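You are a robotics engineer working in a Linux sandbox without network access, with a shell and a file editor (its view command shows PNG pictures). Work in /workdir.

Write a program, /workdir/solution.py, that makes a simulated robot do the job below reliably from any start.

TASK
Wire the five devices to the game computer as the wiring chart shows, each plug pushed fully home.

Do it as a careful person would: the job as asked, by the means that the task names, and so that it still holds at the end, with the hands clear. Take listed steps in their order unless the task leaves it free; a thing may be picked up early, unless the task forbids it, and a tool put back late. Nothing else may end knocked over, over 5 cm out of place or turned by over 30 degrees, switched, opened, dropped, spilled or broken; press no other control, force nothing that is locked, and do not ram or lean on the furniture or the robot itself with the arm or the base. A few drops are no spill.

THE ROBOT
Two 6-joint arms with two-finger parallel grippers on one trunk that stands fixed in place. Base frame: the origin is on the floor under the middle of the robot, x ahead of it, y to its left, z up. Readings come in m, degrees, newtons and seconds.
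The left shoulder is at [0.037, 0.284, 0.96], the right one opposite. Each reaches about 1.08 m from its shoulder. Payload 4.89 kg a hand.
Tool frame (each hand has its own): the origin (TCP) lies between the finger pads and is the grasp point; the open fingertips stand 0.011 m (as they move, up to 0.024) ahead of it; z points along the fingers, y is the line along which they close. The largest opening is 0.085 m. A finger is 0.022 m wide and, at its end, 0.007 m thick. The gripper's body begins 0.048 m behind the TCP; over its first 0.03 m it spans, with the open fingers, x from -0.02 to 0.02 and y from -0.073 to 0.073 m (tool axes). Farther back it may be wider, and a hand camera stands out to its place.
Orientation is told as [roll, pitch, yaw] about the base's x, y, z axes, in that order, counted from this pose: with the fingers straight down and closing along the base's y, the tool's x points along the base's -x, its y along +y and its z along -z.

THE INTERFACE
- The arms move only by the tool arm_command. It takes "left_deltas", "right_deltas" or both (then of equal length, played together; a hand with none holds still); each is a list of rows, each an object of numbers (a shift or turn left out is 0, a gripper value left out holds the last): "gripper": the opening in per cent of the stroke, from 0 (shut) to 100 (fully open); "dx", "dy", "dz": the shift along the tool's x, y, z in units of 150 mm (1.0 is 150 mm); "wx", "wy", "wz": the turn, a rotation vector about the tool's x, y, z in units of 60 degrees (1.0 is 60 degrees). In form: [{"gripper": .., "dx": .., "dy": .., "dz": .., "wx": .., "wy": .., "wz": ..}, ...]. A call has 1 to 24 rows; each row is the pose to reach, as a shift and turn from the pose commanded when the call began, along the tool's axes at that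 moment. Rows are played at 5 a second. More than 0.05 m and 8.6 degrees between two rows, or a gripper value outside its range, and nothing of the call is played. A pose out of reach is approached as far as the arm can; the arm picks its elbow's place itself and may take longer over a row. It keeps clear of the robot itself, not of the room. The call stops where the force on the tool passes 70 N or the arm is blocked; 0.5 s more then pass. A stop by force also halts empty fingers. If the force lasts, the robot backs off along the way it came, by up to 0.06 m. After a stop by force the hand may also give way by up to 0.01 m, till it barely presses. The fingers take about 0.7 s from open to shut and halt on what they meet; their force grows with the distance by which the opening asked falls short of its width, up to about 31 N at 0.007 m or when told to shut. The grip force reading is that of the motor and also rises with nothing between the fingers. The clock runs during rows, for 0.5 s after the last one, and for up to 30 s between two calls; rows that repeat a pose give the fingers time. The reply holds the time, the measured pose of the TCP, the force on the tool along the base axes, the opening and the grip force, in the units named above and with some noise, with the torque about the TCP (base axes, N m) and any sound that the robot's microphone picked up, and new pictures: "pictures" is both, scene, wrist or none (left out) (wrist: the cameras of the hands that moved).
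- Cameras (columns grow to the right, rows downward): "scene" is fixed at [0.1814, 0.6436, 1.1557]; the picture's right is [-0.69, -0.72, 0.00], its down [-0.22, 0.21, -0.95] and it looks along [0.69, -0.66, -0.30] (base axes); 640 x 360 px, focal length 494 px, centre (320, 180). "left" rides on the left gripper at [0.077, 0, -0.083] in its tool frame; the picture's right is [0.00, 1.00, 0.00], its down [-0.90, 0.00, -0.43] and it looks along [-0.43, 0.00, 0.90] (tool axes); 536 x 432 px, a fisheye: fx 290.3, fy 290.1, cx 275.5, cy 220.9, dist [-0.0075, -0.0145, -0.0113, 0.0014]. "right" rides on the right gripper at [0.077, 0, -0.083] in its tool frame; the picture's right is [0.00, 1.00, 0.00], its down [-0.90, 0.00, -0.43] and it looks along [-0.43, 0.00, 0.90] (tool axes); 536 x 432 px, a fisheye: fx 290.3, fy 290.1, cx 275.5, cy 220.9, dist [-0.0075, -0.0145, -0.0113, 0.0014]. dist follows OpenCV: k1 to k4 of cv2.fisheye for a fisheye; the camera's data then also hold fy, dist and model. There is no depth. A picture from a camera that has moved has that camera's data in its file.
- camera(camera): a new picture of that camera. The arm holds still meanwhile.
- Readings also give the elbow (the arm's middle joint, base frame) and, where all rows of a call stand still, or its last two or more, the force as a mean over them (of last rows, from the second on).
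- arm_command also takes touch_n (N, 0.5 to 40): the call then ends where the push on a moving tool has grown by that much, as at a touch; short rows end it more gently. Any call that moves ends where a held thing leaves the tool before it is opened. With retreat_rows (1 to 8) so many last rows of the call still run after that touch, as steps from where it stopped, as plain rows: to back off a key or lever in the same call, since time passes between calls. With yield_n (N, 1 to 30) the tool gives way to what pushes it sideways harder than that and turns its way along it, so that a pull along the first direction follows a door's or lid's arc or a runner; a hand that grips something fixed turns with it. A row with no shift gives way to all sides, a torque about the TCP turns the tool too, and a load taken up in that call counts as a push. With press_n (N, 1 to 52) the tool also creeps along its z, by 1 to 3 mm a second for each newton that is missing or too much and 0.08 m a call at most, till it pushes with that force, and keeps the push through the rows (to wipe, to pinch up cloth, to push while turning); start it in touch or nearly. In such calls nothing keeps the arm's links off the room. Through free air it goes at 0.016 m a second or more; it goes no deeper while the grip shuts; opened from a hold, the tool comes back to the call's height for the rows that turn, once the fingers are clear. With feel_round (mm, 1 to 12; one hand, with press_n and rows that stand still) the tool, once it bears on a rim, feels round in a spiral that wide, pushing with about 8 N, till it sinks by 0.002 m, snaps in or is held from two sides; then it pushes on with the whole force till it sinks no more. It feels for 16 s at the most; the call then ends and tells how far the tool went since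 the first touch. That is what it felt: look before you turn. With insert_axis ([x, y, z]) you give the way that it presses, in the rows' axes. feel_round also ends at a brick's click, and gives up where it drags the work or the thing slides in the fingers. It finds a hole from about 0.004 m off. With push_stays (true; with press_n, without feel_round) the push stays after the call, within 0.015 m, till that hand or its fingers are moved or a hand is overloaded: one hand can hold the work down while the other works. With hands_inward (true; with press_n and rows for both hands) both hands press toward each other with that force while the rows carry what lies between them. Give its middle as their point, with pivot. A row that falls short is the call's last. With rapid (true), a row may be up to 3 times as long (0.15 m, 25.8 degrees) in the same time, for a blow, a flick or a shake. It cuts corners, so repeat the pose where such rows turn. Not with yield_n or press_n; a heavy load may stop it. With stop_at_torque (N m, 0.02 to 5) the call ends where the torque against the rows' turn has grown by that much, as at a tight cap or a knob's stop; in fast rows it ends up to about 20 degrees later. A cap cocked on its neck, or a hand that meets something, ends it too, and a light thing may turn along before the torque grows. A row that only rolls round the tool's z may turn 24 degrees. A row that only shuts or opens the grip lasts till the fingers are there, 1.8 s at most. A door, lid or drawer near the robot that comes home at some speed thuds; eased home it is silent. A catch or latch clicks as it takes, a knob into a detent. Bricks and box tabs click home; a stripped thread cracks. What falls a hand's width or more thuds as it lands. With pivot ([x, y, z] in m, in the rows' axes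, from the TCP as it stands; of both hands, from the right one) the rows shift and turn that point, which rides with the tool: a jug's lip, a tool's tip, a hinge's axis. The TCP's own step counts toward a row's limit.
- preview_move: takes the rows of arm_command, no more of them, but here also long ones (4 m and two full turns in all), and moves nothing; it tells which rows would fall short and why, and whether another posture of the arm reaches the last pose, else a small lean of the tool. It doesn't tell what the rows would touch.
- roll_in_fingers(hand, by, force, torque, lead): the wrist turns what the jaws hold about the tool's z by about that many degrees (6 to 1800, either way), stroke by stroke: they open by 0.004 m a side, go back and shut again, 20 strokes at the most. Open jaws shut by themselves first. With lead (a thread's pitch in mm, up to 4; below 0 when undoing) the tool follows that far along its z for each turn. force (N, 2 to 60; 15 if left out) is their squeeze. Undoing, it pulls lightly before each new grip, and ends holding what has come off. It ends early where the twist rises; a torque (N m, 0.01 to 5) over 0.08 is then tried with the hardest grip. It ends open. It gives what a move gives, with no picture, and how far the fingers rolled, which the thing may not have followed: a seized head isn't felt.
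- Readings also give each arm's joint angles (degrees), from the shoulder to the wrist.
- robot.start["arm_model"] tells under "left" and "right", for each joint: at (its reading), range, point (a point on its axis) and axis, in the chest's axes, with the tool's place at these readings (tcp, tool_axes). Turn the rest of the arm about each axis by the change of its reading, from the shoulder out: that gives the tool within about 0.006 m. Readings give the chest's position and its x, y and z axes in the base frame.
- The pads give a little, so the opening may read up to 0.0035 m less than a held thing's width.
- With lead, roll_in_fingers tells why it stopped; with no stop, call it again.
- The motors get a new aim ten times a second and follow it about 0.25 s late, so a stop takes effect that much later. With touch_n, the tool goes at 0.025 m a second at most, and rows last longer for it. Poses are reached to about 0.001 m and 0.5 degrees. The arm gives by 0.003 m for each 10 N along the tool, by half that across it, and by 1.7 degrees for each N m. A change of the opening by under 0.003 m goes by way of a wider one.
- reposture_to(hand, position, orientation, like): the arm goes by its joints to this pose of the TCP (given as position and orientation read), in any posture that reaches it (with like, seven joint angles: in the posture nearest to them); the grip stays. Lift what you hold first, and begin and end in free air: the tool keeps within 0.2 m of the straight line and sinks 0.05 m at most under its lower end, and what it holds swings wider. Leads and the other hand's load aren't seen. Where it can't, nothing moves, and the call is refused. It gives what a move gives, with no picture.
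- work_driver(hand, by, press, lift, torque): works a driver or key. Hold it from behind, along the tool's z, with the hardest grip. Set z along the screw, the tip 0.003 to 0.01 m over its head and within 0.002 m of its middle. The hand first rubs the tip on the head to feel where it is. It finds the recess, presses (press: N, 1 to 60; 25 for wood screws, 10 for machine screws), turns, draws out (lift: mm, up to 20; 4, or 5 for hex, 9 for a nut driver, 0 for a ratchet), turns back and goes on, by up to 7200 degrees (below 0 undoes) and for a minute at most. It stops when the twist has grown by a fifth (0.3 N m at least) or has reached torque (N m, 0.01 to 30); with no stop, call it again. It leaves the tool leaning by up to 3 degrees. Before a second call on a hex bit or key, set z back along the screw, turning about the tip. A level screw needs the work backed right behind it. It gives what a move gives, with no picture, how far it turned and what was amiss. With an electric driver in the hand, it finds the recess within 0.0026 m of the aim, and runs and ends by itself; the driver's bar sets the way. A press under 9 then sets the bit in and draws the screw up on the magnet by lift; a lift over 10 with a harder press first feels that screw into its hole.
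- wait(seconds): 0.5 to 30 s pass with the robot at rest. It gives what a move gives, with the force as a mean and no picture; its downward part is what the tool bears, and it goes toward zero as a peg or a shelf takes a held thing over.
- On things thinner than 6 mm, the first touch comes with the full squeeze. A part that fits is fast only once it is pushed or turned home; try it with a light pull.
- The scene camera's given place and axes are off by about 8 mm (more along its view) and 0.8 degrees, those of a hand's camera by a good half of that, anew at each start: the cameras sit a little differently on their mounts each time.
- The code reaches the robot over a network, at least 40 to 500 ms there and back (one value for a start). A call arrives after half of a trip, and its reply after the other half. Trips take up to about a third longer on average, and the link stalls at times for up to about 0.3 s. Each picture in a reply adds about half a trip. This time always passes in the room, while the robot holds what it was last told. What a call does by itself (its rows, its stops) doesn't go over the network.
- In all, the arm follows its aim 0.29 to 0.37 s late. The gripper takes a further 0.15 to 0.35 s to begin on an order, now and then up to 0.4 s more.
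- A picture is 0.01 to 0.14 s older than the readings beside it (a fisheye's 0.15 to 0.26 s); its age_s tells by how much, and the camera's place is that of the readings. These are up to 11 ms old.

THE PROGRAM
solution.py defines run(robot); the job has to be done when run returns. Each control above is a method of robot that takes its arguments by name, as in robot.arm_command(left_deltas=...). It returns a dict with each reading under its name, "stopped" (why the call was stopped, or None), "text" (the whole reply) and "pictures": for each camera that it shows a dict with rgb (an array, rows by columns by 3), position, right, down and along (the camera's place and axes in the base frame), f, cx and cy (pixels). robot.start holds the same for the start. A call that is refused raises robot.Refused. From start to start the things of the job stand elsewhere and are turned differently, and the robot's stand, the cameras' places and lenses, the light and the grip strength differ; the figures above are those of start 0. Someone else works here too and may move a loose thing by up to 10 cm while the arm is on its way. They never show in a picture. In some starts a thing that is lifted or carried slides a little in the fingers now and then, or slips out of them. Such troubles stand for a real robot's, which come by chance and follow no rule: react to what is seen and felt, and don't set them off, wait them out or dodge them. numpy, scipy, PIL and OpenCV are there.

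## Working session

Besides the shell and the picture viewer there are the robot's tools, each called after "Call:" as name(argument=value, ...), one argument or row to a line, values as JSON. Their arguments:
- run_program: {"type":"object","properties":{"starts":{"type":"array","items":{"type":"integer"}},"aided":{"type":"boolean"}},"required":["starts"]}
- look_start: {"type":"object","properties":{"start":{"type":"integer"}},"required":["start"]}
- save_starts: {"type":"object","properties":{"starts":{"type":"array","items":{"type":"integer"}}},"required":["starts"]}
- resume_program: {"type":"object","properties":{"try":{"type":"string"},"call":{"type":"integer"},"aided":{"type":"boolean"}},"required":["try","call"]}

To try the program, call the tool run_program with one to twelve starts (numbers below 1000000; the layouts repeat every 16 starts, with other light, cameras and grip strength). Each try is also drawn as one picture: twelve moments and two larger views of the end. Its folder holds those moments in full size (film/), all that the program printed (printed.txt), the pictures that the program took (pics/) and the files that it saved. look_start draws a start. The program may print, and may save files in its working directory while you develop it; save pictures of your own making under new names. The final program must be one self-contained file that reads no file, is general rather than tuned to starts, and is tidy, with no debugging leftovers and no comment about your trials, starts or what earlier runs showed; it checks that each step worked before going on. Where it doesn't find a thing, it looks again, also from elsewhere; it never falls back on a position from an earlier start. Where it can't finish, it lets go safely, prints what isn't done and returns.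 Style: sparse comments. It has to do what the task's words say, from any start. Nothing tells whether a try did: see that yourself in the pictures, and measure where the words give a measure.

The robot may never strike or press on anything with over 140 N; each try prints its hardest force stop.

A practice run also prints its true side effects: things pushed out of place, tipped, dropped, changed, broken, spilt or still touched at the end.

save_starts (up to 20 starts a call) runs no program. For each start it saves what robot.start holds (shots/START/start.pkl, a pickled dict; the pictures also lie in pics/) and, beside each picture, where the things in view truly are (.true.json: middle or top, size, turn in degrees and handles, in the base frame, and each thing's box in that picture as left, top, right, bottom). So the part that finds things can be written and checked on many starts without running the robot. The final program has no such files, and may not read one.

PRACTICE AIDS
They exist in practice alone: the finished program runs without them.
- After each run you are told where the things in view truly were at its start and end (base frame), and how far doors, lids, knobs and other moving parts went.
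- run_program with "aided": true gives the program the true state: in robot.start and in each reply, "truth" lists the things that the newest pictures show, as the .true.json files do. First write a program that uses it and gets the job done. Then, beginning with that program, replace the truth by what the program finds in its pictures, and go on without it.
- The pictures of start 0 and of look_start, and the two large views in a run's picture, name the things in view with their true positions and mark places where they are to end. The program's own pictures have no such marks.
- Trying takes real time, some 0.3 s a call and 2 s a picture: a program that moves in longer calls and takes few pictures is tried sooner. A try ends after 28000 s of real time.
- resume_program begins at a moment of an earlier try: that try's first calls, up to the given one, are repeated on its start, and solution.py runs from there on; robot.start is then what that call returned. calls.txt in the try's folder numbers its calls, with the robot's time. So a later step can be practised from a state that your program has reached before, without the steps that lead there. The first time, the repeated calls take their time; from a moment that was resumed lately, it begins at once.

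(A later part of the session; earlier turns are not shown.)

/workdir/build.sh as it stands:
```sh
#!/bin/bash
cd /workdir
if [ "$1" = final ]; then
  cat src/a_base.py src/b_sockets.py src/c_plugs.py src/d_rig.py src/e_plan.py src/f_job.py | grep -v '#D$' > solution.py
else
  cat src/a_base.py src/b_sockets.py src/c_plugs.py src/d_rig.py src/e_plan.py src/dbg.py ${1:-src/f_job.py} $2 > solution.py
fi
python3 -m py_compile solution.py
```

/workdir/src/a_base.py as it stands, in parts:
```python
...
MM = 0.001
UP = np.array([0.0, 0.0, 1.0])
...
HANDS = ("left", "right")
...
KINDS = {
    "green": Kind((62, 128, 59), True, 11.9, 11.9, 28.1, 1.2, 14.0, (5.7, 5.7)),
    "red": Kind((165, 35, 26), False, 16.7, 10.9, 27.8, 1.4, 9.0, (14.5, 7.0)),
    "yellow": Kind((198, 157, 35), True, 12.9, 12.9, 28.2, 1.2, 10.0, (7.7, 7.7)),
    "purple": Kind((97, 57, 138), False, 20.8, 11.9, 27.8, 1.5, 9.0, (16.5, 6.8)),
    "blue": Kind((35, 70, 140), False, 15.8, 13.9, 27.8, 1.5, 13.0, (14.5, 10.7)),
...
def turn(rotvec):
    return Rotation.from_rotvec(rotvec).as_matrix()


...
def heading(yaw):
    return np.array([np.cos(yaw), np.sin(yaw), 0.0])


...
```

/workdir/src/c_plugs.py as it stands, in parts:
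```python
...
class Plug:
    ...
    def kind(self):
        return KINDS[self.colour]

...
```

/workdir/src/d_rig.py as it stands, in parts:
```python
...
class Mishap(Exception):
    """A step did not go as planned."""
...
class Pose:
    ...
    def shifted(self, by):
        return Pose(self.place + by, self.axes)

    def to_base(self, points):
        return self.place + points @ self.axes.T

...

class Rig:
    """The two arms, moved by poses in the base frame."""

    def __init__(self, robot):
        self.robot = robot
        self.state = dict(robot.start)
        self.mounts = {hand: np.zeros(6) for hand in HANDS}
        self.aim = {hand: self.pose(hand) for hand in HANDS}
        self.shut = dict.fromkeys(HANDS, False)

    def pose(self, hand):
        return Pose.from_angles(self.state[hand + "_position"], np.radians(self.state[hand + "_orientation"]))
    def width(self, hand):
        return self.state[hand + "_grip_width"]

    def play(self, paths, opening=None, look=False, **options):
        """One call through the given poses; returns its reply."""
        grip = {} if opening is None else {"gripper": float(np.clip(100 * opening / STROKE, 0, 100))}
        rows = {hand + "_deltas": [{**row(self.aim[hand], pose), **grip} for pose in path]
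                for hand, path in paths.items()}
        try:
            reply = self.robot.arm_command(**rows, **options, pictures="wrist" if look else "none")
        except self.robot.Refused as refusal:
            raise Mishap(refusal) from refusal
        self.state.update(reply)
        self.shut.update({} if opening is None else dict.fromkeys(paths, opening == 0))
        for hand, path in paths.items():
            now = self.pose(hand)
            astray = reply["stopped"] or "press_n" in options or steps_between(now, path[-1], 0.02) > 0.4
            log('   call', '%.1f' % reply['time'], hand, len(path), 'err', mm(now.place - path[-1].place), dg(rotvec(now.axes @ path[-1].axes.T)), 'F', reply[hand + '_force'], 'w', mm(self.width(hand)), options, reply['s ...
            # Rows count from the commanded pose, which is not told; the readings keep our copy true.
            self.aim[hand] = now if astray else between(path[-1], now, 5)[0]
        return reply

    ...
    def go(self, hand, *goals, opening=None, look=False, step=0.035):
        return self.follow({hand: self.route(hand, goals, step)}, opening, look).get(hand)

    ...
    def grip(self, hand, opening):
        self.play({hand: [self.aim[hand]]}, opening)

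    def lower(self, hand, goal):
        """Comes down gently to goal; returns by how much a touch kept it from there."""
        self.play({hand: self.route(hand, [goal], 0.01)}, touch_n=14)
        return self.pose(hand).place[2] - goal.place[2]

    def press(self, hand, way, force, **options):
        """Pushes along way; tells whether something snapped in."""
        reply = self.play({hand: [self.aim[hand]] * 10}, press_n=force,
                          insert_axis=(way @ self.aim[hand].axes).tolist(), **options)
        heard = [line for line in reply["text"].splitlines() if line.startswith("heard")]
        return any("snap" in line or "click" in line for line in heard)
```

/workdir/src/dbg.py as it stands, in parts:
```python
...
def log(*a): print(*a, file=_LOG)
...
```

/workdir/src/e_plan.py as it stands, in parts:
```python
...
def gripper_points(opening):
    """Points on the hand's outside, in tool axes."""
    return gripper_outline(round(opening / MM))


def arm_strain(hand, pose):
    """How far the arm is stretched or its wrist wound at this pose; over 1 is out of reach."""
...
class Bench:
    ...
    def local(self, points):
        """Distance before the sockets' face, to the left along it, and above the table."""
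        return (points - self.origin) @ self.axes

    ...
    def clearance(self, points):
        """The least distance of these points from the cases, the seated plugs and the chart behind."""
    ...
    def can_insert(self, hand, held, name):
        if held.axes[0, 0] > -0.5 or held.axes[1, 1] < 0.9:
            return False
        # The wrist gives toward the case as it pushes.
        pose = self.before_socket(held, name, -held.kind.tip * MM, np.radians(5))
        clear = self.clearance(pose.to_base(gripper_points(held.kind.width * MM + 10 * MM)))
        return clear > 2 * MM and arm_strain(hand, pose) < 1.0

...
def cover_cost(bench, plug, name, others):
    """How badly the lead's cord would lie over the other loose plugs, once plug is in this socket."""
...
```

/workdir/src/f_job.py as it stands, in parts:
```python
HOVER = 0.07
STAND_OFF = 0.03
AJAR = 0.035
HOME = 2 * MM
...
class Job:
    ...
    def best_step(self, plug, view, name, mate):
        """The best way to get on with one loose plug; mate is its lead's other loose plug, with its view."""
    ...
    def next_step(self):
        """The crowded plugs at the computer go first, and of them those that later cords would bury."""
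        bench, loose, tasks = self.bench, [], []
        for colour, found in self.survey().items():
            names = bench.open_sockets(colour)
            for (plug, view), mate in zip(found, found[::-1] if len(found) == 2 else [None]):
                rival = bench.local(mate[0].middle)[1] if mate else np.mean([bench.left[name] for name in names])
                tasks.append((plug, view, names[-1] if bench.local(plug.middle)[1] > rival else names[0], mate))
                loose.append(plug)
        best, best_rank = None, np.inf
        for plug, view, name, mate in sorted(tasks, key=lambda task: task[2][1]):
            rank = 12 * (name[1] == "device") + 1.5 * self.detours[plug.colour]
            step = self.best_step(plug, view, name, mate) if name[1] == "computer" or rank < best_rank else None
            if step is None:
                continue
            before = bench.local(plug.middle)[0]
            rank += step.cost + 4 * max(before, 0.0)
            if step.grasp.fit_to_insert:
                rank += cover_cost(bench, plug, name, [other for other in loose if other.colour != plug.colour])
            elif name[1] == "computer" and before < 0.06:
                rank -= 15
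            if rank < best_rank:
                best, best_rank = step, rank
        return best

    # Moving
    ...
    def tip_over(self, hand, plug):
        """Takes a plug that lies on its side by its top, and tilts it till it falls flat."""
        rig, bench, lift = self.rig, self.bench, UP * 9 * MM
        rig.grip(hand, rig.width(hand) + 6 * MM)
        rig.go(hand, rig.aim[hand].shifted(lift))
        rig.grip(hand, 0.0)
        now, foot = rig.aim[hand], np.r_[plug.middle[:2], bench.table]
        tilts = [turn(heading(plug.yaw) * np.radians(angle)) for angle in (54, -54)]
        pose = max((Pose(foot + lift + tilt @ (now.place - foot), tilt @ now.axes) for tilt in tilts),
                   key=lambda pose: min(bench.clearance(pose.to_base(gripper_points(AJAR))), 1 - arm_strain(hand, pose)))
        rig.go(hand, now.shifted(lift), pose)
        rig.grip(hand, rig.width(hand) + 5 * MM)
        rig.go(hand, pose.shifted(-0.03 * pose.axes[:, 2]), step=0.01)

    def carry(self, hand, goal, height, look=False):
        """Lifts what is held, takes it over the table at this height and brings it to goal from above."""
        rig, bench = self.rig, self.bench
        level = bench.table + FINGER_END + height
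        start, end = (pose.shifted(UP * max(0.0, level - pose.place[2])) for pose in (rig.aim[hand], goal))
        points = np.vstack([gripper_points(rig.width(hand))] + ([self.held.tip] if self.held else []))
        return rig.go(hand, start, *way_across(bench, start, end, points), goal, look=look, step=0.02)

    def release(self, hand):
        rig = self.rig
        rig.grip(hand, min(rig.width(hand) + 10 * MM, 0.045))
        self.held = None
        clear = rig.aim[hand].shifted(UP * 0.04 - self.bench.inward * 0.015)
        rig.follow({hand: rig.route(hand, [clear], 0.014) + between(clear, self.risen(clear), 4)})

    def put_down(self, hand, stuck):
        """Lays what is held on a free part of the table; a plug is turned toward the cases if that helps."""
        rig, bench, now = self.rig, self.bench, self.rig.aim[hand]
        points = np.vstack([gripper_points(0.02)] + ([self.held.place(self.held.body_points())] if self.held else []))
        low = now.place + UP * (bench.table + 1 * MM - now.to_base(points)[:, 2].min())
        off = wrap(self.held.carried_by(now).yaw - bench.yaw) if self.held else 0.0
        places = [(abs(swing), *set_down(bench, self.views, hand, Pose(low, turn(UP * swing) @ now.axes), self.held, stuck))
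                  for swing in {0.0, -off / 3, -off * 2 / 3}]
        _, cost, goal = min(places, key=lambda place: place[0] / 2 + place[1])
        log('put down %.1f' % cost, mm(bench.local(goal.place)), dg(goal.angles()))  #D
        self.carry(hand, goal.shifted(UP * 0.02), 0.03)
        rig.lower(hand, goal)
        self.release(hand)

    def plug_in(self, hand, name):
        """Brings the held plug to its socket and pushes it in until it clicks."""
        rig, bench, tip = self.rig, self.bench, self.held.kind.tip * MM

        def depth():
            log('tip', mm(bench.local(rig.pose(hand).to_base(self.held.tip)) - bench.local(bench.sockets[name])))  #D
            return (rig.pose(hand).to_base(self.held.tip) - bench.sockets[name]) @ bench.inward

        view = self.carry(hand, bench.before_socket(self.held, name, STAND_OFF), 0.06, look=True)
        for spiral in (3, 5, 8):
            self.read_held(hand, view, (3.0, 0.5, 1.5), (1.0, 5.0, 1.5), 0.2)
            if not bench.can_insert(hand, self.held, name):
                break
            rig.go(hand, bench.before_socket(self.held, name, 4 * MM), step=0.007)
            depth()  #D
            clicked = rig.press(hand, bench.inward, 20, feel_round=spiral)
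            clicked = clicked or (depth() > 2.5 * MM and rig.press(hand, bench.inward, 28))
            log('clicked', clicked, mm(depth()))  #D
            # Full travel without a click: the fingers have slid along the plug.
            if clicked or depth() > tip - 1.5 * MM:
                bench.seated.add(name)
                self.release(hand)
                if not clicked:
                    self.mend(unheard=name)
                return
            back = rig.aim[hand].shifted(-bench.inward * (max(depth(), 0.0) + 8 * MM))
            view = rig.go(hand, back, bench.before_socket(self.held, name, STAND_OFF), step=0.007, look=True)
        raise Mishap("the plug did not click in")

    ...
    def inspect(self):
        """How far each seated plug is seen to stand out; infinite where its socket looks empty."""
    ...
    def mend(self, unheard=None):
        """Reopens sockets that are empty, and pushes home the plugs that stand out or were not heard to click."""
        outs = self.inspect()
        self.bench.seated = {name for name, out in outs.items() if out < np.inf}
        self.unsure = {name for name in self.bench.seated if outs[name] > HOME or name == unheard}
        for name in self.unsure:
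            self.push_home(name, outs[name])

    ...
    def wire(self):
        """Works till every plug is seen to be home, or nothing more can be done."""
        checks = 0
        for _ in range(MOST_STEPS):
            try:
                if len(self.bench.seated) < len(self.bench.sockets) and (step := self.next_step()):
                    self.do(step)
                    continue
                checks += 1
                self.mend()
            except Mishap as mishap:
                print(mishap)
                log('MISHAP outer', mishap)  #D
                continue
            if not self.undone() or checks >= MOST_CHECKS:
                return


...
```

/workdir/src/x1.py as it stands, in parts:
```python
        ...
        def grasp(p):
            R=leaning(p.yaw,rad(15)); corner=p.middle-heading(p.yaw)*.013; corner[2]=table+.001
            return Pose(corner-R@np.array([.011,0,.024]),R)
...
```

```bash
cd /workdir; cat src/a_base.py src/b_sockets.py src/dbg.py
```

```text
"""Wires five devices to the game computer, colour to colour as the chart shows."""
import functools
import itertools
from dataclasses import dataclass, replace

import cv2
import numpy as np
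from scipy.optimize import least_squares
from scipy.sparse.csgraph import dijkstra
from scipy.spatial import cKDTree
from scipy.spatial.transform import Rotation

MM = 0.001
UP = np.array([0.0, 0.0, 1.0])
FINGERS_DOWN = np.diag([-1.0, 1.0, -1.0])
HANDS = ("left", "right")
SIDES = {"left": 1, "right": -1}
WOOD = np.array([200.0, 165.0, 115.0])


@dataclass(frozen=True)
class Kind:
    """A lead's colour (with the table top at WOOD) and its sizes in mm."""
    rgb: tuple
    round: bool
    width: float
    height: float
    body: float
    bevel: float
    tip: float
    hole: tuple


KINDS = {
    "green": Kind((62, 128, 59), True, 11.9, 11.9, 28.1, 1.2, 14.0, (5.7, 5.7)),
    "red": Kind((165, 35, 26), False, 16.7, 10.9, 27.8, 1.4, 9.0, (14.5, 7.0)),
    "yellow": Kind((198, 157, 35), True, 12.9, 12.9, 28.2, 1.2, 10.0, (7.7, 7.7)),
    "purple": Kind((97, 57, 138), False, 20.8, 11.9, 27.8, 1.5, 9.0, (16.5, 6.8)),
    "blue": Kind((35, 70, 140), False, 15.8, 13.9, 27.8, 1.5, 13.0, (14.5, 10.7)),
}
COLOURS = tuple(KINDS)
BARE, OTHER = len(COLOURS), len(COLOURS) + 1
GREY = np.array([190.0, 178.0, 165.0])
SHADES = [(kind.rgb, index) for index, kind in enumerate(KINDS.values())] + [
    ((100, 145, 85), COLOURS.index("green")), ((178, 80, 57), COLOURS.index("red")),
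    ((210, 172, 55), COLOURS.index("yellow")), ((125, 85, 135), COLOURS.index("purple")),
    ((75, 95, 135), COLOURS.index("blue")),
    (WOOD, BARE), ((130, 95, 55), BARE), ((170, 120, 80), BARE), ((205, 180, 140), BARE),
    (GREY, OTHER), ((180, 178, 185), OTHER)]


def unit(v):
    return v / np.maximum(np.linalg.norm(v, axis=-1, keepdims=True), 1e-12)


def turn(rotvec):
    return Rotation.from_rotvec(rotvec).as_matrix()


def rotvec(matrix):
    return Rotation.from_matrix(matrix).as_rotvec()


def heading(yaw):
    return np.array([np.cos(yaw), np.sin(yaw), 0.0])


def wrap(angle):
    return (angle + np.pi) % (2 * np.pi) - np.pi


def leaning(yaw, lean):
    """Tool axes with the fingers leant from straight down toward the heading yaw."""
    return turn(UP * yaw) @ turn([0.0, -lean, 0.0]) @ FINGERS_DOWN


def classify(rgb, palest=18):
    """Each pixel's index in COLOURS, or BARE for the table top, or OTHER."""
    nearest = np.argmax((rgb + 2.0) @ unit(np.array([s for s, _ in SHADES], np.float32)).T, axis=-1)
    labels = np.array([label for _, label in SHADES], np.uint8)[nearest]
    labels[np.ptp(rgb, axis=-1) < palest] = OTHER
    return labels


class View:
    """A hand camera's picture, with that camera's shared mount correction."""

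    def __init__(self, hand, picture, mount):
        self.hand, self.mount = hand, mount
        self.told_origin = np.array(picture["position"], float)
        u, _, vt = np.linalg.svd(np.array([picture[k] for k in ("right", "down", "along")]).T)
        self.told_axes = u @ vt
        self.focal = np.array([picture["f"], picture.get("fy", picture["f"])])
        self.centre = np.array([picture["cx"], picture["cy"]])
        self.lens = np.array(picture["dist"], float)
        raw = np.asarray(picture["rgb"], np.float32)
        self.rgb = (raw * (WOOD / self.wood_colour(raw))).astype(np.float32)
        self.size = np.array(raw.shape[1::-1])
        self.labels = classify(cv2.GaussianBlur(self.rgb, (0, 0), 0.6))

    @staticmethod
    def wood_colour(raw):
        pixels = raw[:260:3, 40:-40:3].reshape(-1, 3) + 1.0
        warm, pale = pixels[:, 0] / pixels[:, 1], pixels[:, 2] / pixels[:, 1]
        wood = pixels[(warm > 1.0) & (warm < 1.45) & (pale > 0.5) & (pale < 0.88) & (pixels[:, 1] > 50)]
        return np.median(wood, axis=0) if len(wood) > 200 else WOOD

    def frame(self, mount=None):
        mount = self.mount if mount is None else mount
        return self.told_origin + self.told_axes @ mount[:3], self.told_axes @ turn(mount[3:])

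    def bend(self, angle):
        return angle * np.polyval(np.r_[self.lens[::-1], 1.0], angle ** 2)

    def project(self, points, mount=None):
        origin, axes = self.frame(mount)
        q = (points - origin) @ axes
        angle = np.minimum(np.arctan2(np.linalg.norm(q[..., :2], axis=-1), q[..., 2]), 1.4)
        return unit(q[..., :2]) * self.bend(angle)[..., None] * self.focal + self.centre

    def rays(self, pixels):
        q = (pixels - self.centre) / self.focal
        angles = np.linspace(0.0, 1.4, 400)
        angle = np.interp(np.linalg.norm(q, axis=-1), self.bend(angles), angles)[..., None]
        return np.concatenate([unit(q) * np.sin(angle), np.cos(angle)], axis=-1) @ self.frame()[1].T

    def onto_plane(self, pixels, point, normal):
        origin, rays = self.frame()[0], self.rays(np.asarray(pixels, float))
        return origin + rays * (((point - origin) @ normal) / (rays @ normal))[..., None]

    def shows(self, pixels, margin=4):
        inside = np.all((pixels >= margin) & (pixels < self.size - margin), axis=-1)
        return inside & (np.linalg.norm(pixels - self.centre, axis=-1) < self.focal[0] - margin)

    def sample(self, pixels, image=None, mode=cv2.INTER_LINEAR):
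        pixels = np.asarray(pixels, np.float32)
        return cv2.remap(self.rgb if image is None else image, pixels[..., 0], pixels[..., 1], mode,
                         borderMode=cv2.BORDER_REPLICATE)

    def labels_at(self, points):
        """The label seen at each point; -1 outside the picture."""
        pixels = self.project(points)
        at = np.clip(np.round(pixels).astype(int), 0, self.size - 1)
        return np.where(self.shows(pixels), self.labels[at[..., 1], at[..., 0]].astype(int), -1)

    def mask(self, colour):
        return (self.labels == COLOURS.index(colour)).astype(np.uint8)

    def foreign(self, colour):
        """The pixels of the other leads' colours."""
        mask = ((self.labels < BARE) & (self.labels != COLOURS.index(colour))).astype(np.uint8)
        return cv2.morphologyEx(mask, cv2.MORPH_OPEN, np.ones((2, 2), np.uint8))


PLATE = np.array([33.0, 28.0]) * MM
PATCH_STEP = 0.25 * MM


def face_patch(view, centre, yaw, half):
    """The picture laid onto the upright face through centre; rows run up, columns to the left."""
    n = np.round(np.asarray(half) / PATCH_STEP).astype(int)
    ups, lefts = np.mgrid[-n[1]:n[1] + 1, -n[0]:n[0] + 1] * PATCH_STEP
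    pixels = view.project(centre + lefts[..., None] * heading(yaw + np.pi / 2) + ups[..., None] * UP)
    return view.sample(pixels, mode=cv2.INTER_CUBIC), view.shows(pixels).all()


def tint(rgb, colour):
    """How much of a colour the pixels hold: greys give 0."""
    grey = unit(GREY)
    own = np.array(KINDS[colour].rgb, float)
    way = own - grey * (own @ grey)
    return (rgb @ (way / (way @ own))).astype(np.float32)


def find_hole(view, colour, centre, yaw, reach):
    """The pixel of the socket's hole within reach of centre, or None."""
    kind = KINDS[colour]
    half = np.array(kind.hole) * MM / 2
    n = np.round((half + 5 * MM) / PATCH_STEP).astype(int)
    ups, lefts = np.mgrid[-n[1]:n[1] + 1, -n[0]:n[0] + 1] * PATCH_STEP
    outside = np.hypot(ups, lefts) - half[0] if kind.round else np.maximum(abs(lefts) - half[0], abs(ups) - half[1])
    pixel_size = np.linalg.norm(centre - view.frame()[0]) / view.focal[0]
    template = np.clip(outside / PATCH_STEP + 0.5, 0, 1).astype(np.float32)
    template = cv2.GaussianBlur(template, (0, 0), pixel_size / PATCH_STEP)
    patch, whole = face_patch(view, centre, yaw, n * PATCH_STEP + reach)
    if not whole:
        return None
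    patch = tint(patch, colour)
    match = cv2.matchTemplate(patch, template, cv2.TM_CCOEFF_NORMED)
    i, j = np.unravel_index(np.argmax(match), match.shape)
    if match[i, j] < 0.88 or not (0 < i < match.shape[0] - 1 and 0 < j < match.shape[1] - 1):
        return None
    if np.median(patch[i:i + template.shape[0], j:j + template.shape[1]][template > 0.8]) < 0.3:
        return None
    up = (i + peak_offset(*match[i - 1:i + 2, j]) - match.shape[0] // 2) * PATCH_STEP
    left = (j + peak_offset(*match[i, j - 1:j + 2]) - match.shape[1] // 2) * PATCH_STEP
    return view.project(centre + left * heading(yaw + np.pi / 2) + up * UP)


def peak_offset(before, peak, after):
    return 0.5 * (before - after) / min(before - 2 * peak + after, -1e-9)


def plate_candidates(view):
    """(colour, pixel, rough height) of each socket plate in a picture, going by its apparent size."""
    found = []
    origin = view.frame()[0]
    for colour in COLOURS:
        count, parts, stats, middles = cv2.connectedComponentsWithStats(view.mask(colour), connectivity=4)
        for k in range(1, count):
            ray = view.rays(middles[k])
            if stats[k, cv2.CC_STAT_AREA] < 40 or ray[0] < 0.3 or ray[2] > -0.3:
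                continue
            flat = view.onto_plane(np.argwhere(parts == k)[:, ::-1], origin + ray, heading(0.0))
            (_, _), sides, _ = cv2.minAreaRect(flat[:, 1:].astype(np.float32))
            scale = PLATE / np.maximum(sorted(sides, reverse=True), 1e-6)
            if scale.max() < 0.6 and scale.max() < 1.5 * scale.min():
                pixel = find_hole(view, colour, origin + ray * scale.mean(), 0.0, 3 * MM)
                if pixel is not None:
                    found.append((colour, pixel, origin[2] + ray[2] * scale.mean()))
    return found


def common_height(plates):
    """The height at which the sightings (view, colour, pixel, rough height) of each plate meet."""
    colours = np.array([plate[1] for plate in plates])
    alike = colours[:, None] == colours

    def agreement(height):
        places = np.array([view.onto_plane(pixel, UP * height, UP) for view, _, pixel, _ in plates])
        return np.sum(alike * np.exp(-(np.linalg.norm(places[:, None] - places, axis=-1) / 0.012) ** 2))

    return max(np.median([plate[3] for plate in plates]) + np.arange(-0.06, 0.06, 0.003), key=agreement)


class Sockets:
    """The ten sockets, adjusted together with the hand cameras' mounts from all sightings."""

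    def __init__(self, mounts):
        self.mounts = mounts
        self.places = {}
        self.sightings = []
        self.yaw = 0.0

    def identify(self, views):
        """Tells the computer's tight group of five plates from the devices' plates."""
        groups = {colour: [] for colour in COLOURS}
        plates = [(view, *plate) for view in views for plate in plate_candidates(view)]
        if not plates:
            return False
        height = common_height(plates)
        placed = [(view, colour, pixel, view.onto_plane(pixel, UP * height, UP)) for view, colour, pixel, _ in plates]
        face = np.median([place[0] for *_, place in placed])
        for view, colour, pixel, place in placed:
            if abs(place[0] - face) < 0.04:
                group = next((g for g in groups[colour] if np.linalg.norm(g[0][0] - place) < 0.04), None)
                if group is None:
                    groups[colour].append(group := [])
                group.append((place, view, pixel))
        if any(len(g) < 2 for g in groups.values()):
            return False
        pairs = [sorted(groups[colour], key=len)[-2:] for colour in COLOURS]
        middles = [[np.median([s[0] for s in group], axis=0) for group in pair] for pair in pairs]
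        choice = min(itertools.product((0, 1), repeat=len(COLOURS)),
                     key=lambda c: np.var([m[k] for m, k in zip(middles, c)], axis=0).sum())
        for colour, pair, middle, k in zip(COLOURS, pairs, middles, choice):
            for end, index in (("computer", k), ("device", 1 - k)):
                self.places[colour, end] = middle[index]
                self.sightings += [(view, (colour, end), pixel) for _, view, pixel in pair[index]]
        self.adjust()
        return True

    def note(self, view, reach=4 * MM):
        """Adds the holes that a picture shows."""
        known = {name for seen, name, _ in self.sightings if seen is view}
        for name in self.places:
            offset = self.places[name] - view.frame()[0]
            if name not in known and np.linalg.norm(offset) < 0.4 and unit(offset) @ heading(self.yaw) > 0.45:
                pixel = find_hole(view, name[0], self.places[name], self.yaw, reach)
                if pixel is not None:
                    self.sightings.append((view, name, pixel))

    def adjust(self):
        names = list(self.places)
        by_view = {}
        for view, name, pixel in self.sightings:
            by_view.setdefault(view, []).append((names.index(name), *pixel))
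        by_view = {view: np.array(rows) for view, rows in by_view.items()}
        scale = np.tile([4 * MM] * 3 + [np.radians(0.5)] * 3, 2)

        def misfit(x):
            mounts = dict(zip(HANDS, x[:12].reshape(2, 6)))
            places = x[12:].reshape(-1, 3)
            errors = [(view.project(places[rows[:, 0].astype(int)], mounts[view.hand]) - rows[:, 1:]).ravel() / 0.4
                      for view, rows in by_view.items()]
            off_line = places[:, 0] - np.polyval(np.polyfit(places[:, 1], places[:, 0], 1), places[:, 1])
            in_row = np.r_[off_line, places[:, 2] - places[:, 2].mean()] / (0.5 * MM)
            return np.concatenate(errors + [x[:12] / scale, in_row])

        start = np.concatenate([self.mounts[h] for h in HANDS] + [self.places[n] for n in names])
        x = least_squares(misfit, start, loss="soft_l1", x_scale=MM, max_nfev=25).x
        for hand, mount in zip(HANDS, x[:12].reshape(2, 6)):
            self.mounts[hand][:] = mount
        places = x[12:].reshape(-1, 3)
        self.places = dict(zip(names, places))
        self.yaw = -np.arctan(np.polyfit(places[:, 1], places[:, 0], 1)[0])


import sys, time, pickle
_LOG = open('out.txt', 'w', buffering=1)
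def log(*a): print(*a, file=_LOG)
def mm(x): return np.round(np.asarray(x) * 1000, 1).tolist()
def dg(x): return np.round(np.degrees(x), 1).tolist()
_N = [0]
def draw(v, pl, name, scale=4, r=60):
    c = np.clip(v.project(pl.middle), 0, 535); x0, y0 = int(c[0]) - r, int(c[1]) - r
    im = cv2.getRectSubPix(np.clip(v.rgb, 0, 255).astype(np.uint8)[:, :, ::-1].copy(), (2 * r + 1, 2 * r + 1), (x0 + r, min(y0 + r, 431)))
    im = cv2.resize(im, None, fx=scale, fy=scale, interpolation=cv2.INTER_CUBIC)
    f = lambda u: np.round((np.asarray(u).reshape(-1, 2) - (x0, y0) + .5) * scale - .5).astype(np.int32)
    rim, n = silhouette(v, pl)
    for u in f(outline_pixels(v, pl, rim, n)): cv2.circle(im, tuple(u.tolist()), 1, (255, 255, 255), -1)
    for u in f(edge_marks(v, pl, 2)[2]): cv2.circle(im, tuple(u.tolist()), 1, (0, 0, 0), -1)
    for P in (pl.boot_points(), pl.tip_points()): cv2.polylines(im, [f(pl.hull(v, P))], True, (255, 255, 0), 1)
    cv2.putText(im, '%.2f' % pl.score, (3, 30), 0, .5, (255, 255, 255), 1)
    _N[0] += 1
    cv2.imwrite('d%03d_%s.png' % (_N[0], name), im)
```

```bash
cd /workdir; cat src/c_plugs.py; cat src/x2.py src/x3.py; grep -h "heard" runs/0{08,09}_*/out.txt | sed 's/.*\[\(.heard[^]]*\)\].*/\1/' | sed 's/[0-9.]\+//g' | sort | uniq -c | sort -rn | head -20
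```

```text
BOOT = 10 * MM


def ring(x, radius, count=24):
    angle = np.arange(count) * 2 * np.pi / count
    return np.stack([np.full(count, x), radius * np.cos(angle), radius * np.sin(angle)], axis=1)


def block(x0, x1, width, height, is_round):
    if is_round:
        return np.vstack([ring(x0, width / 2), ring(x1, width / 2)])
    return np.array(list(itertools.product((x0, x1), (-width / 2, width / 2), (-height / 2, height / 2))))


@dataclass
class Plug:
    """A plug's pose: the middle of its body, and axes with x toward the tip and y across its width.

    fringe is how many pixels of its colour the finger pads mirror on either side.
    """
    colour: str
    middle: np.ndarray
    axes: np.ndarray
    score: float = 0.0
    fringe: float = 0.0

    @property
    def kind(self):
        return KINDS[self.colour]

    @property
    def yaw(self):
        return np.arctan2(self.axes[1, 0], self.axes[0, 0])

    @property
    def tip(self):
        return self.middle + self.axes[:, 0] * (self.kind.body / 2 + self.kind.tip) * MM

    def place(self, points):
        return self.middle + points @ self.axes.T

    def moved(self, step):
        return replace(self, middle=self.middle + step[:3], axes=turn(step[3:6]) @ self.axes,
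                       fringe=self.fringe + step[6])

    def reversed(self):
        return replace(self, axes=self.axes * (-1, -1, 1))

    def rolled(self):
        return replace(self, axes=self.axes @ turn([np.pi / 2, 0.0, 0.0]))

    def seen_from(self, pose):
        return replace(self, middle=(self.middle - pose.place) @ pose.axes, axes=pose.axes.T @ self.axes)

    def carried_by(self, pose):
        return replace(self, middle=pose.to_base(self.middle), axes=pose.axes @ self.axes)

    def body_points(self, inset=0.0):
        k = self.kind
        half = k.body / 2 * MM - inset
        return block(-half, half, k.width * MM - 2 * inset, k.height * MM - 2 * inset, k.round)

    def boot_points(self):
        rear = -self.kind.body / 2 * MM
        return np.vstack([ring(rear, 3.6 * MM, 8), ring(rear - BOOT, 2.7 * MM, 8)])

    def tip_points(self):
        k = self.kind
        width, height = (np.array(k.hole) - 2.2) * MM
        return block(k.body / 2 * MM, (k.body / 2 + k.tip) * MM, width, height, k.round)

    def hull(self, view, points):
        return cv2.convexHull(view.project(self.place(points)).astype(np.float32))

    def covers(self, view, *parts):
        """The pixels that these parts of the plug fill."""
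        pixels = np.zeros(view.labels.shape, np.uint8)
        for part in parts:
            cv2.fillConvexPoly(pixels, np.round(self.hull(view, part) * 8).astype(np.int32), 1, shift=3)
        return pixels > 0


def silhouette(view, plug, spacing=1.5):
    """Points round the body's outline in plug axes, and their outward normals in the picture."""
    points = plug.body_points(plug.kind.bevel * MM)
    pixels = view.project(plug.place(points))
    order = cv2.convexHull(pixels.astype(np.float32), returnPoints=False).ravel()
    order = np.append(order, order[0])
    along = np.r_[0.0, np.cumsum(np.linalg.norm(np.diff(pixels[order], axis=0), axis=1))]
    at = np.arange(0.3, along[-1], spacing)
    side = np.searchsorted(along, at) - 1
    share = ((at - along[side]) / (along[side + 1] - along[side]))[:, None]
    rim = points[order[side]] * (1 - share) + points[order[side + 1]] * share
    normals = unit(pixels[order[side + 1]] - pixels[order[side]])[:, ::-1] * [1, -1]
    outward = np.sum(normals * (view.project(plug.place(rim)) - pixels.mean(axis=0)), axis=1)
    return rim, normals * np.sign(outward)[:, None]


def outline_pixels(view, plug, rim, normals):
    points = plug.place(rim)
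    swell = plug.kind.bevel * MM * view.focal[0] / np.linalg.norm(points - view.frame()[0], axis=1)
    return view.project(points) + normals * (swell + plug.fringe * (abs(normals[:, 0]) > 0.8))[:, None]


def colour_edges(view, colour, pixels, normals, reach):
    """How far along each normal the colour ends, and where such an edge was found."""
    step = 0.25
    offsets = np.arange(-reach - 3, reach + 3.01, step)
    profile = view.sample(pixels[:, None] + offsets[None, :, None] * normals[:, None], mode=cv2.INTER_CUBIC)
    own = classify(profile, 10) == COLOURS.index(colour)
    gap, rows = int(2.5 / step), np.arange(len(pixels))
    at = np.arange(gap + 1, len(offsets) - gap - 1)
    ends = own[:, at] & ~own[:, at + 1] & own[:, at - gap // 2] & ~own[:, at + gap]
    rough = at[np.argmin(np.where(ends, abs(offsets[at]), np.inf), axis=1)]
    window = profile[rows[:, None], rough[:, None] + np.arange(-gap, gap + 1)]
    # Splitting off the background's hue keeps shadows from shifting the edge.
    inner, outer = window[:, :2].mean(axis=1), window[:, -2:].mean(axis=1)
    outer = unit(outer + GREY * 0.1)
    way = unit(inner - outer * np.sum(inner * outer, axis=1, keepdims=True))
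    fall = np.maximum(-np.diff(np.einsum("nsc,nc->ns", window, way), axis=1), 0.0) ** 2
    fine = (fall @ (np.arange(-gap, gap) + 0.5)) / np.maximum(fall.sum(axis=1), 1e-9)
    return offsets[rough] + fine * step, ends.any(axis=1) & view.shows(pixels)


def edge_marks(view, plug, reach):
    """Outline points of the plug's body with the edge pixels that the picture has for them."""
    rim, normals = silhouette(view, plug)
    pixels = outline_pixels(view, plug, rim, normals)
    shift, found = colour_edges(view, plug.colour, pixels, normals, reach)
    free = np.ones(len(rim), bool)
    parts = [plug.boot_points()]
    if (view.frame()[0] - plug.middle) @ plug.axes[:, 0] > plug.kind.body / 2 * MM:
        parts.append(plug.tip_points())
    for part in parts:
        hull = plug.hull(view, part)
        free &= np.array([cv2.pointPolygonTest(hull, tuple(p), True) < -1.5 for p in pixels.tolist()])
    keep = free & found
    return rim[keep], normals[keep], (pixels + normals * shift[:, None])[keep], max(free.sum(), 1)


def fit_plug(views, plug, prior, reaches=(7, 5, 3, 2, 2)):
    """Fits the plug's outline to the pictures; prior(plug) gives what else is expected, in sigmas."""
    for reach in reaches:
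        marks = [(view, *edge_marks(view, plug, reach)) for view in views]
        if sum(len(m[1]) for m in marks) < 8:
            return replace(plug, score=0.0)

        def gaps(trial):
            return np.concatenate([np.sum((outline_pixels(view, trial, rim, normals) - edge) * normals, axis=1)
                                   for view, rim, normals, edge, _ in marks])

        def misfit(step):
            trial = plug.moved(step)
            width = 0.25 * reach
            gap = gaps(trial)
            return np.concatenate([gap / np.sqrt(1 + (gap / width) ** 2), prior(trial)])

        plug = plug.moved(least_squares(misfit, np.zeros(7), x_scale=[MM] * 3 + [0.05] * 3 + [1], max_nfev=6).x)
    plug.score = np.sum(abs(gaps(plug)) < 1.0) / sum(m[-1] for m in marks)
    return plug


def rest_height(plug):
    """How high the body's middle is when it rests on a flat top with these axes."""
    return -(plug.body_points() @ plug.axes[2]).min()


def lying_prior(table, start, slack=1.0):
    def prior(plug):
        spin = rotvec(plug.axes @ start.axes.T) @ start.axes[:, 0]
        loose = 1.0 if plug.kind.round else slack
        return np.array([(plug.middle[2] - rest_height(plug) - table) / (0.7 * MM * slack),
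                         plug.axes[2, 0] / np.radians(1.5 * slack), spin / np.radians(2.0 * loose),
                         plug.fringe / 0.02])
    return prior


def near_prior(start, shift_mm, turn_degrees, fringe):
    """Keeps a plug near start; the sigmas are along and about start's own axes."""
    def prior(plug):
        return np.r_[(plug.middle - start.middle) @ start.axes / MM / shift_mm,
                     np.degrees(rotvec(plug.axes @ start.axes.T) @ start.axes) / turn_degrees,
                     (plug.fringe - start.fringe) / fringe]
    return prior


def lying_plug(colour, middle, yaw, roll, table):
    plug = Plug(colour, np.array(middle, float), turn(UP * yaw) @ turn([roll, 0.0, 0.0]))
    plug.middle[2] = table + rest_height(plug)
    return plug


def likeness(view, plug):
    """How well the picture bears out this plug, up to 1, and how surely its cord is at the rear."""
    half = plug.kind.body / 2 * MM
    lead_out = np.vstack([ring(-half, 3.6 * MM, 8), ring(-half - 1.8 * BOOT, 2 * MM, 8)])
    hulls = [plug.hull(view, part) for part in (plug.body_points(0.3 * MM), lead_out, -lead_out)]
    if not view.shows(hulls[0].reshape(-1, 2), 1).all():
        return 0.0, 0.0
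    margin = max(2, round(2.5 * MM * view.focal[0] / np.linalg.norm(plug.middle - view.frame()[0])))
    corners = np.vstack(hulls).reshape(-1, 2)
    low = np.maximum(corners.min(axis=0).astype(int) - margin - 1, 0)
    high = np.minimum(corners.max(axis=0).astype(int) + margin + 2, view.size)
    labels = view.labels[low[1]:high[1], low[0]:high[0]]
    own = labels == COLOURS.index(plug.colour)
    unhidden = own | (labels >= BARE)
    body, tail, nose = (cv2.fillConvexPoly(np.zeros(own.shape, np.uint8), np.round((hull - low) * 8).astype(np.int32),
                                           1, shift=3) for hull in hulls)
    halo = cv2.dilate(body, cv2.getStructuringElement(cv2.MORPH_ELLIPSE, (2 * margin + 1,) * 2)) > (body | tail)

    def share(part):
        return (own & part).sum() / max((unhidden & part).sum(), 0.7 * part.sum(), 1)

    corded = share(tail > body) - share(nose > body)
    return 0.8 * share(body > 0) + 0.25 * corded - 1.2 * (own & halo).sum() / body.sum(), corded


def plug_blobs(view, colour, table):
    """Where this colour is thicker than a cord, taken as lying on the table."""
    mask = cv2.morphologyEx(view.mask(colour), cv2.MORPH_CLOSE, np.ones((3, 3), np.uint8))
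    span = int(4 * MM * view.focal[0] / (view.frame()[0][2] - table)) * 2 + 1
    bridged = cv2.morphologyEx(mask, cv2.MORPH_CLOSE, cv2.getStructuringElement(cv2.MORPH_ELLIPSE, (span, span)))
    mask |= bridged & cv2.dilate(view.foreign(colour), np.ones((3, 3), np.uint8))
    depth = cv2.distanceTransform(mask, cv2.DIST_L2, 5)
    pixels = np.argwhere(depth > 2)[:, ::-1]
    pixels = pixels[view.rays(pixels)[:, 2] < -0.25]
    places = view.onto_plane(pixels, UP * (table + 6 * MM), UP)
    scale = np.linalg.norm(places - view.frame()[0], axis=1) / view.focal[0]
    thick = (depth[pixels[:, 1], pixels[:, 0]] - 0.5) * scale > 3.7 * MM
    core = np.zeros_like(mask)
    core[pixels[thick, 1], pixels[thick, 0]] = 1
    count, parts = cv2.connectedComponents(core)
    part = parts[pixels[:, 1], pixels[:, 0]]
    blobs = [places[part == k] for k in range(1, count)]
    return [b.mean(axis=0) for b in blobs if len(b) >= 4 and np.ptp(b, axis=0).max() < 0.06]


def read_plug(view, colour, middle, table):
    """The best reading of a plug lying near middle, flat or on its side."""
    readings = []
    for roll in (0.0,) if KINDS[colour].round else (0.0, np.pi / 2):
        guesses = [lying_plug(colour, middle + heading(yaw) * 1.5 * MM, yaw, roll, table)
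                   for yaw in np.radians(np.arange(0, 360, 15))]
        guess = max(guesses, key=lambda guess: likeness(view, guess)[0])
        for guess in (guess, guess.reversed()):
            plug = fit_plug([view], guess, lying_prior(table, guess), (6, 4, 2))
            plug.score = 0.75 * likeness(view, plug)[0] + 0.25 * plug.score - (0.1 if roll else 0.0)
            readings.append(plug)
        if max(plug.score for plug in readings) > 0.8:
            break
    return max(readings, key=lambda plug: plug.score)


_take, _press, _plug_in = Job.take_plug, Rig.press, Job.plug_in
_tipped = set()
def take_plug(self, step):
    _take(self, step)
    c = step.plug.colour
    if not step.plug.kind.round and c not in _tipped and step.grasp.fit_to_insert:
        _tipped.add(c); self.held = None
        self.tip_over(step.grasp.hand, step.plug)
        self.rig.look(step.grasp.hand)
        raise Mishap('TEST laid on its side')
Job.take_plug = take_plug
def plug_in(self, hand, name):
    if len(self.bench.seated) >= 5: return _plug_in(self, hand, name)
    rig, bench = self.rig, self.bench
    view = self.carry(hand, bench.before_socket(self.held, name, STAND_OFF), 0.06, look=True)
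    self.read_held(hand, view, (3.0, 0.5, 1.5), (1.0, 5.0, 1.5), 0.2)
    rig.go(hand, bench.before_socket(self.held, name, 4 * MM), step=0.007)
    c = rig.press(hand, bench.inward, 5, feel_round=3)
    log('TEST weak press', c, mm(bench.local(rig.pose(hand).to_base(self.held.tip)) - bench.local(bench.sockets[name])))
    bench.seated.add(name); self.release(hand); self.mend(name); self.inspect()
Job.plug_in = plug_in
MOST_STEPS = 16


def run(robot):
    rig = Rig(robot)
    here = rig.pose('right')
    def shot():
        rig.look('right'); log('F', rig.state['right_force'])
    rig.lower('right', here.shifted(-UP * 0.02))
    rig.grip('right', 0.0131)
    up = rig.aim['right'].shifted(UP * 0.03)
    rig.go('right', up, up.shifted(np.array([0.060, -0.110, 0])), step=0.02); shot()
    for k in range(2):
        rig.go('right', rig.aim['right'].shifted(UP * 0.06)); shot()
     20 'heard: snap'
      4    call  right  err [, , ] [-, , ] F [-, -, ] w  {'press_n': , 'insert_axis': [-, , ], 'feel_round': } stopped in row  (right hand): it sank and bears again, or is held from two sides; the commanded pose is now the measured one ['the right tool went since the first touch: [, , ]', 'heard: snap']
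      3    call  right  err [, , ] [-, , -] F [-, -, -] w  {'press_n': , 'insert_axis': [-, -, ], 'feel_round': } stopped in row  (right hand): it sank and bears again, or is held from two sides; the commanded pose is now the measured one ['the right tool went since the first touch: [, , ]', 'heard: snap']
      2    call  right  err [, , ] [-, , -] F [-, -, ] w  {'press_n': , 'insert_axis': [-, -, ], 'feel_round': } stopped in row  (right hand): it sank and bears again, or is held from two sides; the commanded pose is now the measured one ['the right tool went since the first touch: [, , ]', 'heard: snap']
      2    call  right  err [, , ] [-, , -] F [-, -, ] w  {'press_n': , 'insert_axis': [-, , ], 'feel_round': } stopped in row  (right hand): it sank and bears again, or is held from two sides; the commanded pose is now the measured one ['the right tool went since the first touch: [, , ]', 'heard: snap']
      2    call  right  err [, , ] [-, , -] F [-, , ] w  {'press_n': , 'insert_axis': [-, -, ], 'feel_round': } stopped in row  (right hand): it sank and bears again, or is held from two sides; the commanded pose is now the measured one ['the right tool went since the first touch: [, , ]', 'heard: snap']
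      2    call  right  err [, , ] [, , -] F [-, -, ] w  {'press_n': , 'insert_axis': [-, -, ], 'feel_round': } stopped in row  (right hand): it sank and bears again, or is held from two sides; the commanded pose is now the measured one ['the right tool went since the first touch: [, , ]', 'heard: snap']
      2    call  left  err [, -, ] [, , -] F [-, -, ] w  {'press_n': , 'insert_axis': [-, -, ], 'feel_round': } stopped in row  (left hand): it sank and bears again, or is held from two sides; the commanded pose is now the measured one ['the left tool went since the first touch: [, -, ]', 'heard: snap']
      2    call  left  err [, -, ] [, , -] F [-, -, ] w  {'press_n': , 'insert_axis': [-, -, ], 'feel_round': } stopped in row  (left hand): it sank and bears again, or is held from two sides; the commanded pose is now the measured one ['the left tool went since the first touch: [, , ]', 'heard: snap']
      2    call  left  err [, , ] [, , ] F [-, , -] w  {'press_n': , 'insert_axis': [-, , ], 'feel_round': } stopped in row  (left hand): it sank and bears again, or is held from two sides; the commanded pose is now the measured one ['the left tool went since the first touch: [, , ]', 'heard: snap']
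      1 'heard: pop'
      1    call  right  err [, -, ] [-, , -] F [-, , -] w  {'press_n': , 'insert_axis': [-, -, ], 'feel_round': } stopped in row  (right hand): it sank and bears again, or is held from two sides; the commanded pose is now the measured one ['the right tool went since the first touch: [, , ]', 'heard: snap']
      1    call  right  err [, -, ] [, , ] F [-, -, ] w  {'press_n': , 'insert_axis': [-, , ], 'feel_round': } stopped in row  (right hand): it sank and bears again, or is held from two sides; the commanded pose is now the measured one ['the right tool went since the first touch: [, -, ]', 'heard: snap']
      1    call  right  err [, -, ] [, , -] F [-, -, ] w  {'press_n': , 'insert_axis': [-, -, ], 'feel_round': } stopped in row  (right hand): it sank and bears again, or is held from two sides; the commanded pose is now the measured one ['the right tool went since the first touch: [, -, ]', 'heard: snap']
      1    call  right  err [, , ] [-, , ] F [-, -, ] w  {'press_n': , 'insert_axis': [-, -, ], 'feel_round': } stopped in row  (right hand): it sank and bears again, or is held from two sides; the commanded pose is now the measured one ['the right tool went since the first touch: [, -, ]', 'heard: snap']
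      1    call  right  err [, , ] [-, , ] F [-, -, ] w  {'press_n': , 'insert_axis': [-, , ], 'feel_round': } stopped in row  (right hand): it sank and bears again, or is held from two sides; the commanded pose is now the measured one ['the right tool went since the first touch: [, -, ]', 'heard: snap']
      1    call  right  err [, , ] [-, , ] F [-, -, -] w  {'press_n': , 'insert_axis': [-, , ], 'feel_round': } stopped in row  (right hand): it sank and bears again, or is held from two sides; the commanded pose is now the measured one ['the right tool went since the first touch: [, , ]', 'heard: snap']
      1    call  right  err [, , ] [-, , ] F [-, , ] w  {'press_n': , 'insert_axis': [-, , ], 'feel_round': } stopped in row  (right hand): it sank and bears again, or is held from two sides; the commanded pose is now the measured one ['the right tool went since the first touch: [, -, ]', 'heard: snap']
      1    call  right  err [, , ] [-, , ] F [-, , ] w  {'press_n': , 'insert_axis': [-, , ], 'feel_round': } stopped in row  (right hand): it sank and bears again, or is held from two sides; the commanded pose is now the measured one ['the right tool went since the first touch: [, , ]', 'heard: snap']
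      1    call  right  err [, , ] [-, , -] F [-, -, ] w  {'press_n': , 'insert_axis': [-, -, ], 'feel_round': } stopped in row  (right hand): it sank and bears again, or is held from two sides; the commanded pose is now the measured one ['the right tool went since the first touch: [, -, ]', 'heard: snap']
```

```bash
cd /workdir; cp -r src src_before_edit; python3 - <<'EOF'
import re
p='src/f_job.py'; s=open(p).read()
def sub(a,b):
    global s
    assert s.count(a)==1,(s.count(a),a)
    s=s.replace(a,b)

sub('''        """The crowded plugs at the computer go first, and of them those that later cords would bury."""''',
    '''        """The computer's plugs go before the devices'; of each, first those that later cords would bury."""''')
sub('''            rank = 12 * (name[1] == "device") + 1.5 * self.detours[plug.colour]
            step = self.best_step(plug, view, name, mate) if name[1] == "computer" or rank < best_rank else None
            if step is None:
                continue
            before = bench.local(plug.middle)[0]
            rank += step.cost + 4 * max(before, 0.0)
            if step.grasp.fit_to_insert:
                rank += cover_cost(bench, plug, name, [other for other in loose if other.colour != plug.colour])
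            elif name[1] == "computer" and before < 0.06:
                rank -= 15
            if rank < best_rank:
''','''            before = bench.local(plug.middle)[0]
            rank = 24 * (name[1] == "device") + 1.5 * self.detours[plug.colour] + 4 * max(before, 0.0)
            urgency = 14 * (before < 0.06)
            step = self.best_step(plug, view, name, mate) if rank - urgency < best_rank else None
            if step is None:
                continue
            others = [other for other in loose if other.colour != plug.colour]
            rank += step.cost + (cover_cost(bench, plug, name, others) if step.grasp.fit_to_insert else -urgency)
            if rank < best_rank:
''')
sub('''        rig, bench, lift = self.rig, self.bench, UP * 9 * MM
        rig.grip(hand, rig.width(hand) + 6 * MM)
        rig.go(hand, rig.aim[hand].shifted(lift))
        rig.grip(hand, 0.0)
        now, foot = rig.aim[hand], np.r_[plug.middle[:2], bench.table]
        tilts = [turn(heading(plug.yaw) * np.radians(angle)) for angle in (54, -54)]
''','''        rig, bench, lift = self.rig, self.bench, UP * (plug.kind.height / 2 + 1) * MM
        rig.grip(hand, rig.width(hand) + 6 * MM)
        rig.go(hand, rig.aim[hand].shifted(UP * (plug.kind.width - 7) * MM))
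        rig.grip(hand, 0.0)
        now, foot = rig.aim[hand], np.r_[plug.middle[:2], bench.table]
        tilts = [turn(heading(plug.yaw) * np.radians(angle)) for angle in (55, -55)]
''')
sub('''    def release(self, hand):
        rig = self.rig
        rig.grip(hand, min(rig.width(hand) + 10 * MM, 0.045))
        self.held = None
        clear =''','''    def release(self, hand, way_back=None):
        rig = self.rig
        rig.grip(hand, min(rig.width(hand) + 10 * MM, 0.045))
        self.held = None
        if way_back:
            self.carry(hand, way_back, TOW_HEIGHT)
        clear =''')
sub('''        self.carry(hand, goal.shifted(UP * 0.02), 0.03)
        rig.lower(hand, goal)
        self.release(hand)
''','''        self.carry(hand, goal.shifted(UP * 0.02), TOW_HEIGHT)
        rig.lower(hand, goal)
        # Going back the same way sheds any other cord that the fingers have dragged along.
        self.release(hand, way_back=Pose(low + UP * TOW_HEIGHT, now.axes))
''')
sub('''STAND_OFF = 0.03
''','''TOW_HEIGHT = 0.03
STAND_OFF = 0.03
''')
sub('''            if not bench.can_insert(hand, self.held, name):
                break
''','''            if not bench.can_insert(hand, self.held, name):
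                raise Mishap("the plug has turned in the fingers")
''')
sub('''        """Reopens sockets that are empty, and pushes home the plugs that stand out or were not heard to click."""
        outs = self.inspect()
        self.bench.seated = {name for name, out in outs.items() if out < np.inf}
        self.unsure = {name for name in self.bench.seated if outs[name] > HOME or name == unheard}
''','''        """Reopens empty sockets; pushes home the plugs of any lead that was pulled, and one not heard to click."""
        self.rig.popped = False
        outs = self.inspect()
        pulled = {name[0] for name, out in outs.items() if out > HOME}
        self.bench.seated = {name for name, out in outs.items() if out < np.inf}
        self.unsure = {name for name in self.bench.seated if name[0] in pulled or name == unheard}
''')
sub('''            try:
                if len(self.bench.seated) <''','''            try:
                if self.rig.popped:
                    self.mend()
                if len(self.bench.seated) <''')
open(p,'w').write(s)

p='src/d_rig.py'; s=open(p).read()
sub('''        self.shut = dict.fromkeys(HANDS, False)
''','''        self.shut = dict.fromkeys(HANDS, False)
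        self.popped = False
''')
sub('''        self.state.update(reply)
''','''        self.state.update(reply)
        self.popped |= heard(reply, "pop")
''')
sub('''        heard = [line for line in reply["text"].splitlines() if line.startswith("heard")]
        return any("snap" in line or "click" in line for line in heard)
''','''        return heard(reply, "snap") or heard(reply, "click")
''')
sub('''class Rig:
''','''def heard(reply, sound):
    return any(line.startswith("heard") and sound in line for line in reply["text"].splitlines())


class Rig:
''')
open(p,'w').write(s)
EOF
./build.sh && echo ok; grep -h "heard" runs/*/out.txt | grep -o "heard: [a-z ,]*" | sort | uniq -c
```

```text
ok
      1 heard: pop
    104 heard: snap
```

View /workdir/start0/pics/000_scene.png

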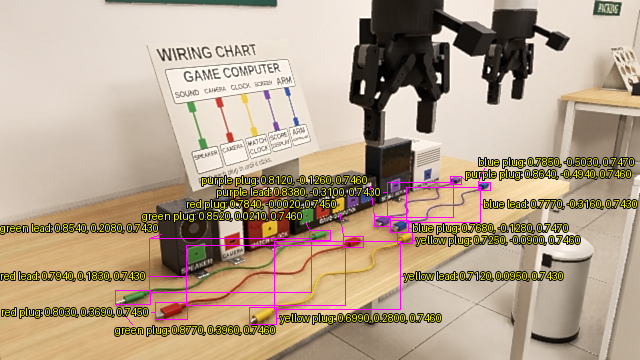

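```bash
cd /workdir; cat > src/x4.py <<'EOF'


_take, _survey, _tip = Job.take_plug, Job.survey, Job.tip_over
def survey(self):
    self.failures = {True: [], False: []}
    return {c: f for c, f in _survey(self).items() if not KINDS[c].round}
Job.survey = survey
def take_plug(self, step):
    _take(self, step)
    rig, bench, hand = self.rig, self.bench, step.grasp.hand
    if bench.local(step.plug.middle)[0] < 0.06 or bench.local(step.plug.middle)[0] > 0.17:
        step.socket = None
        return
    up = rig.aim[hand].shifted(UP * 0.05)
    tilts = [turn(heading(step.plug.yaw) * np.radians(a)) for a in (52, -52)]
    pose = max((Pose(up.place, t @ up.axes) for t in tilts), key=lambda p: min(bench.clearance(p.to_base(gripper_points(0.06))), 1 - arm_strain(hand, p)))
    log('TEST drop', step.plug.colour, bench.clearance(pose.to_base(gripper_points(0.06))))
    rig.go(hand, up, pose)
    rig.grip(hand, 0.045)
    self.held = None
    rig.go(hand, pose.shifted(-0.04 * pose.axes[:, 2]))
    self.detours[step.plug.colour] += 0.5
    raise Mishap('TEST drop')
Job.take_plug = take_plug
def tip_over(self, hand, plug):
    log('TIP OVER', plug.colour)
    _tip(self, hand, plug)
Job.tip_over = tip_over
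MOST_STEPS = 16
EOF
./build.sh src/f_job.py src/x4.py && echo built
```

```text
built
```

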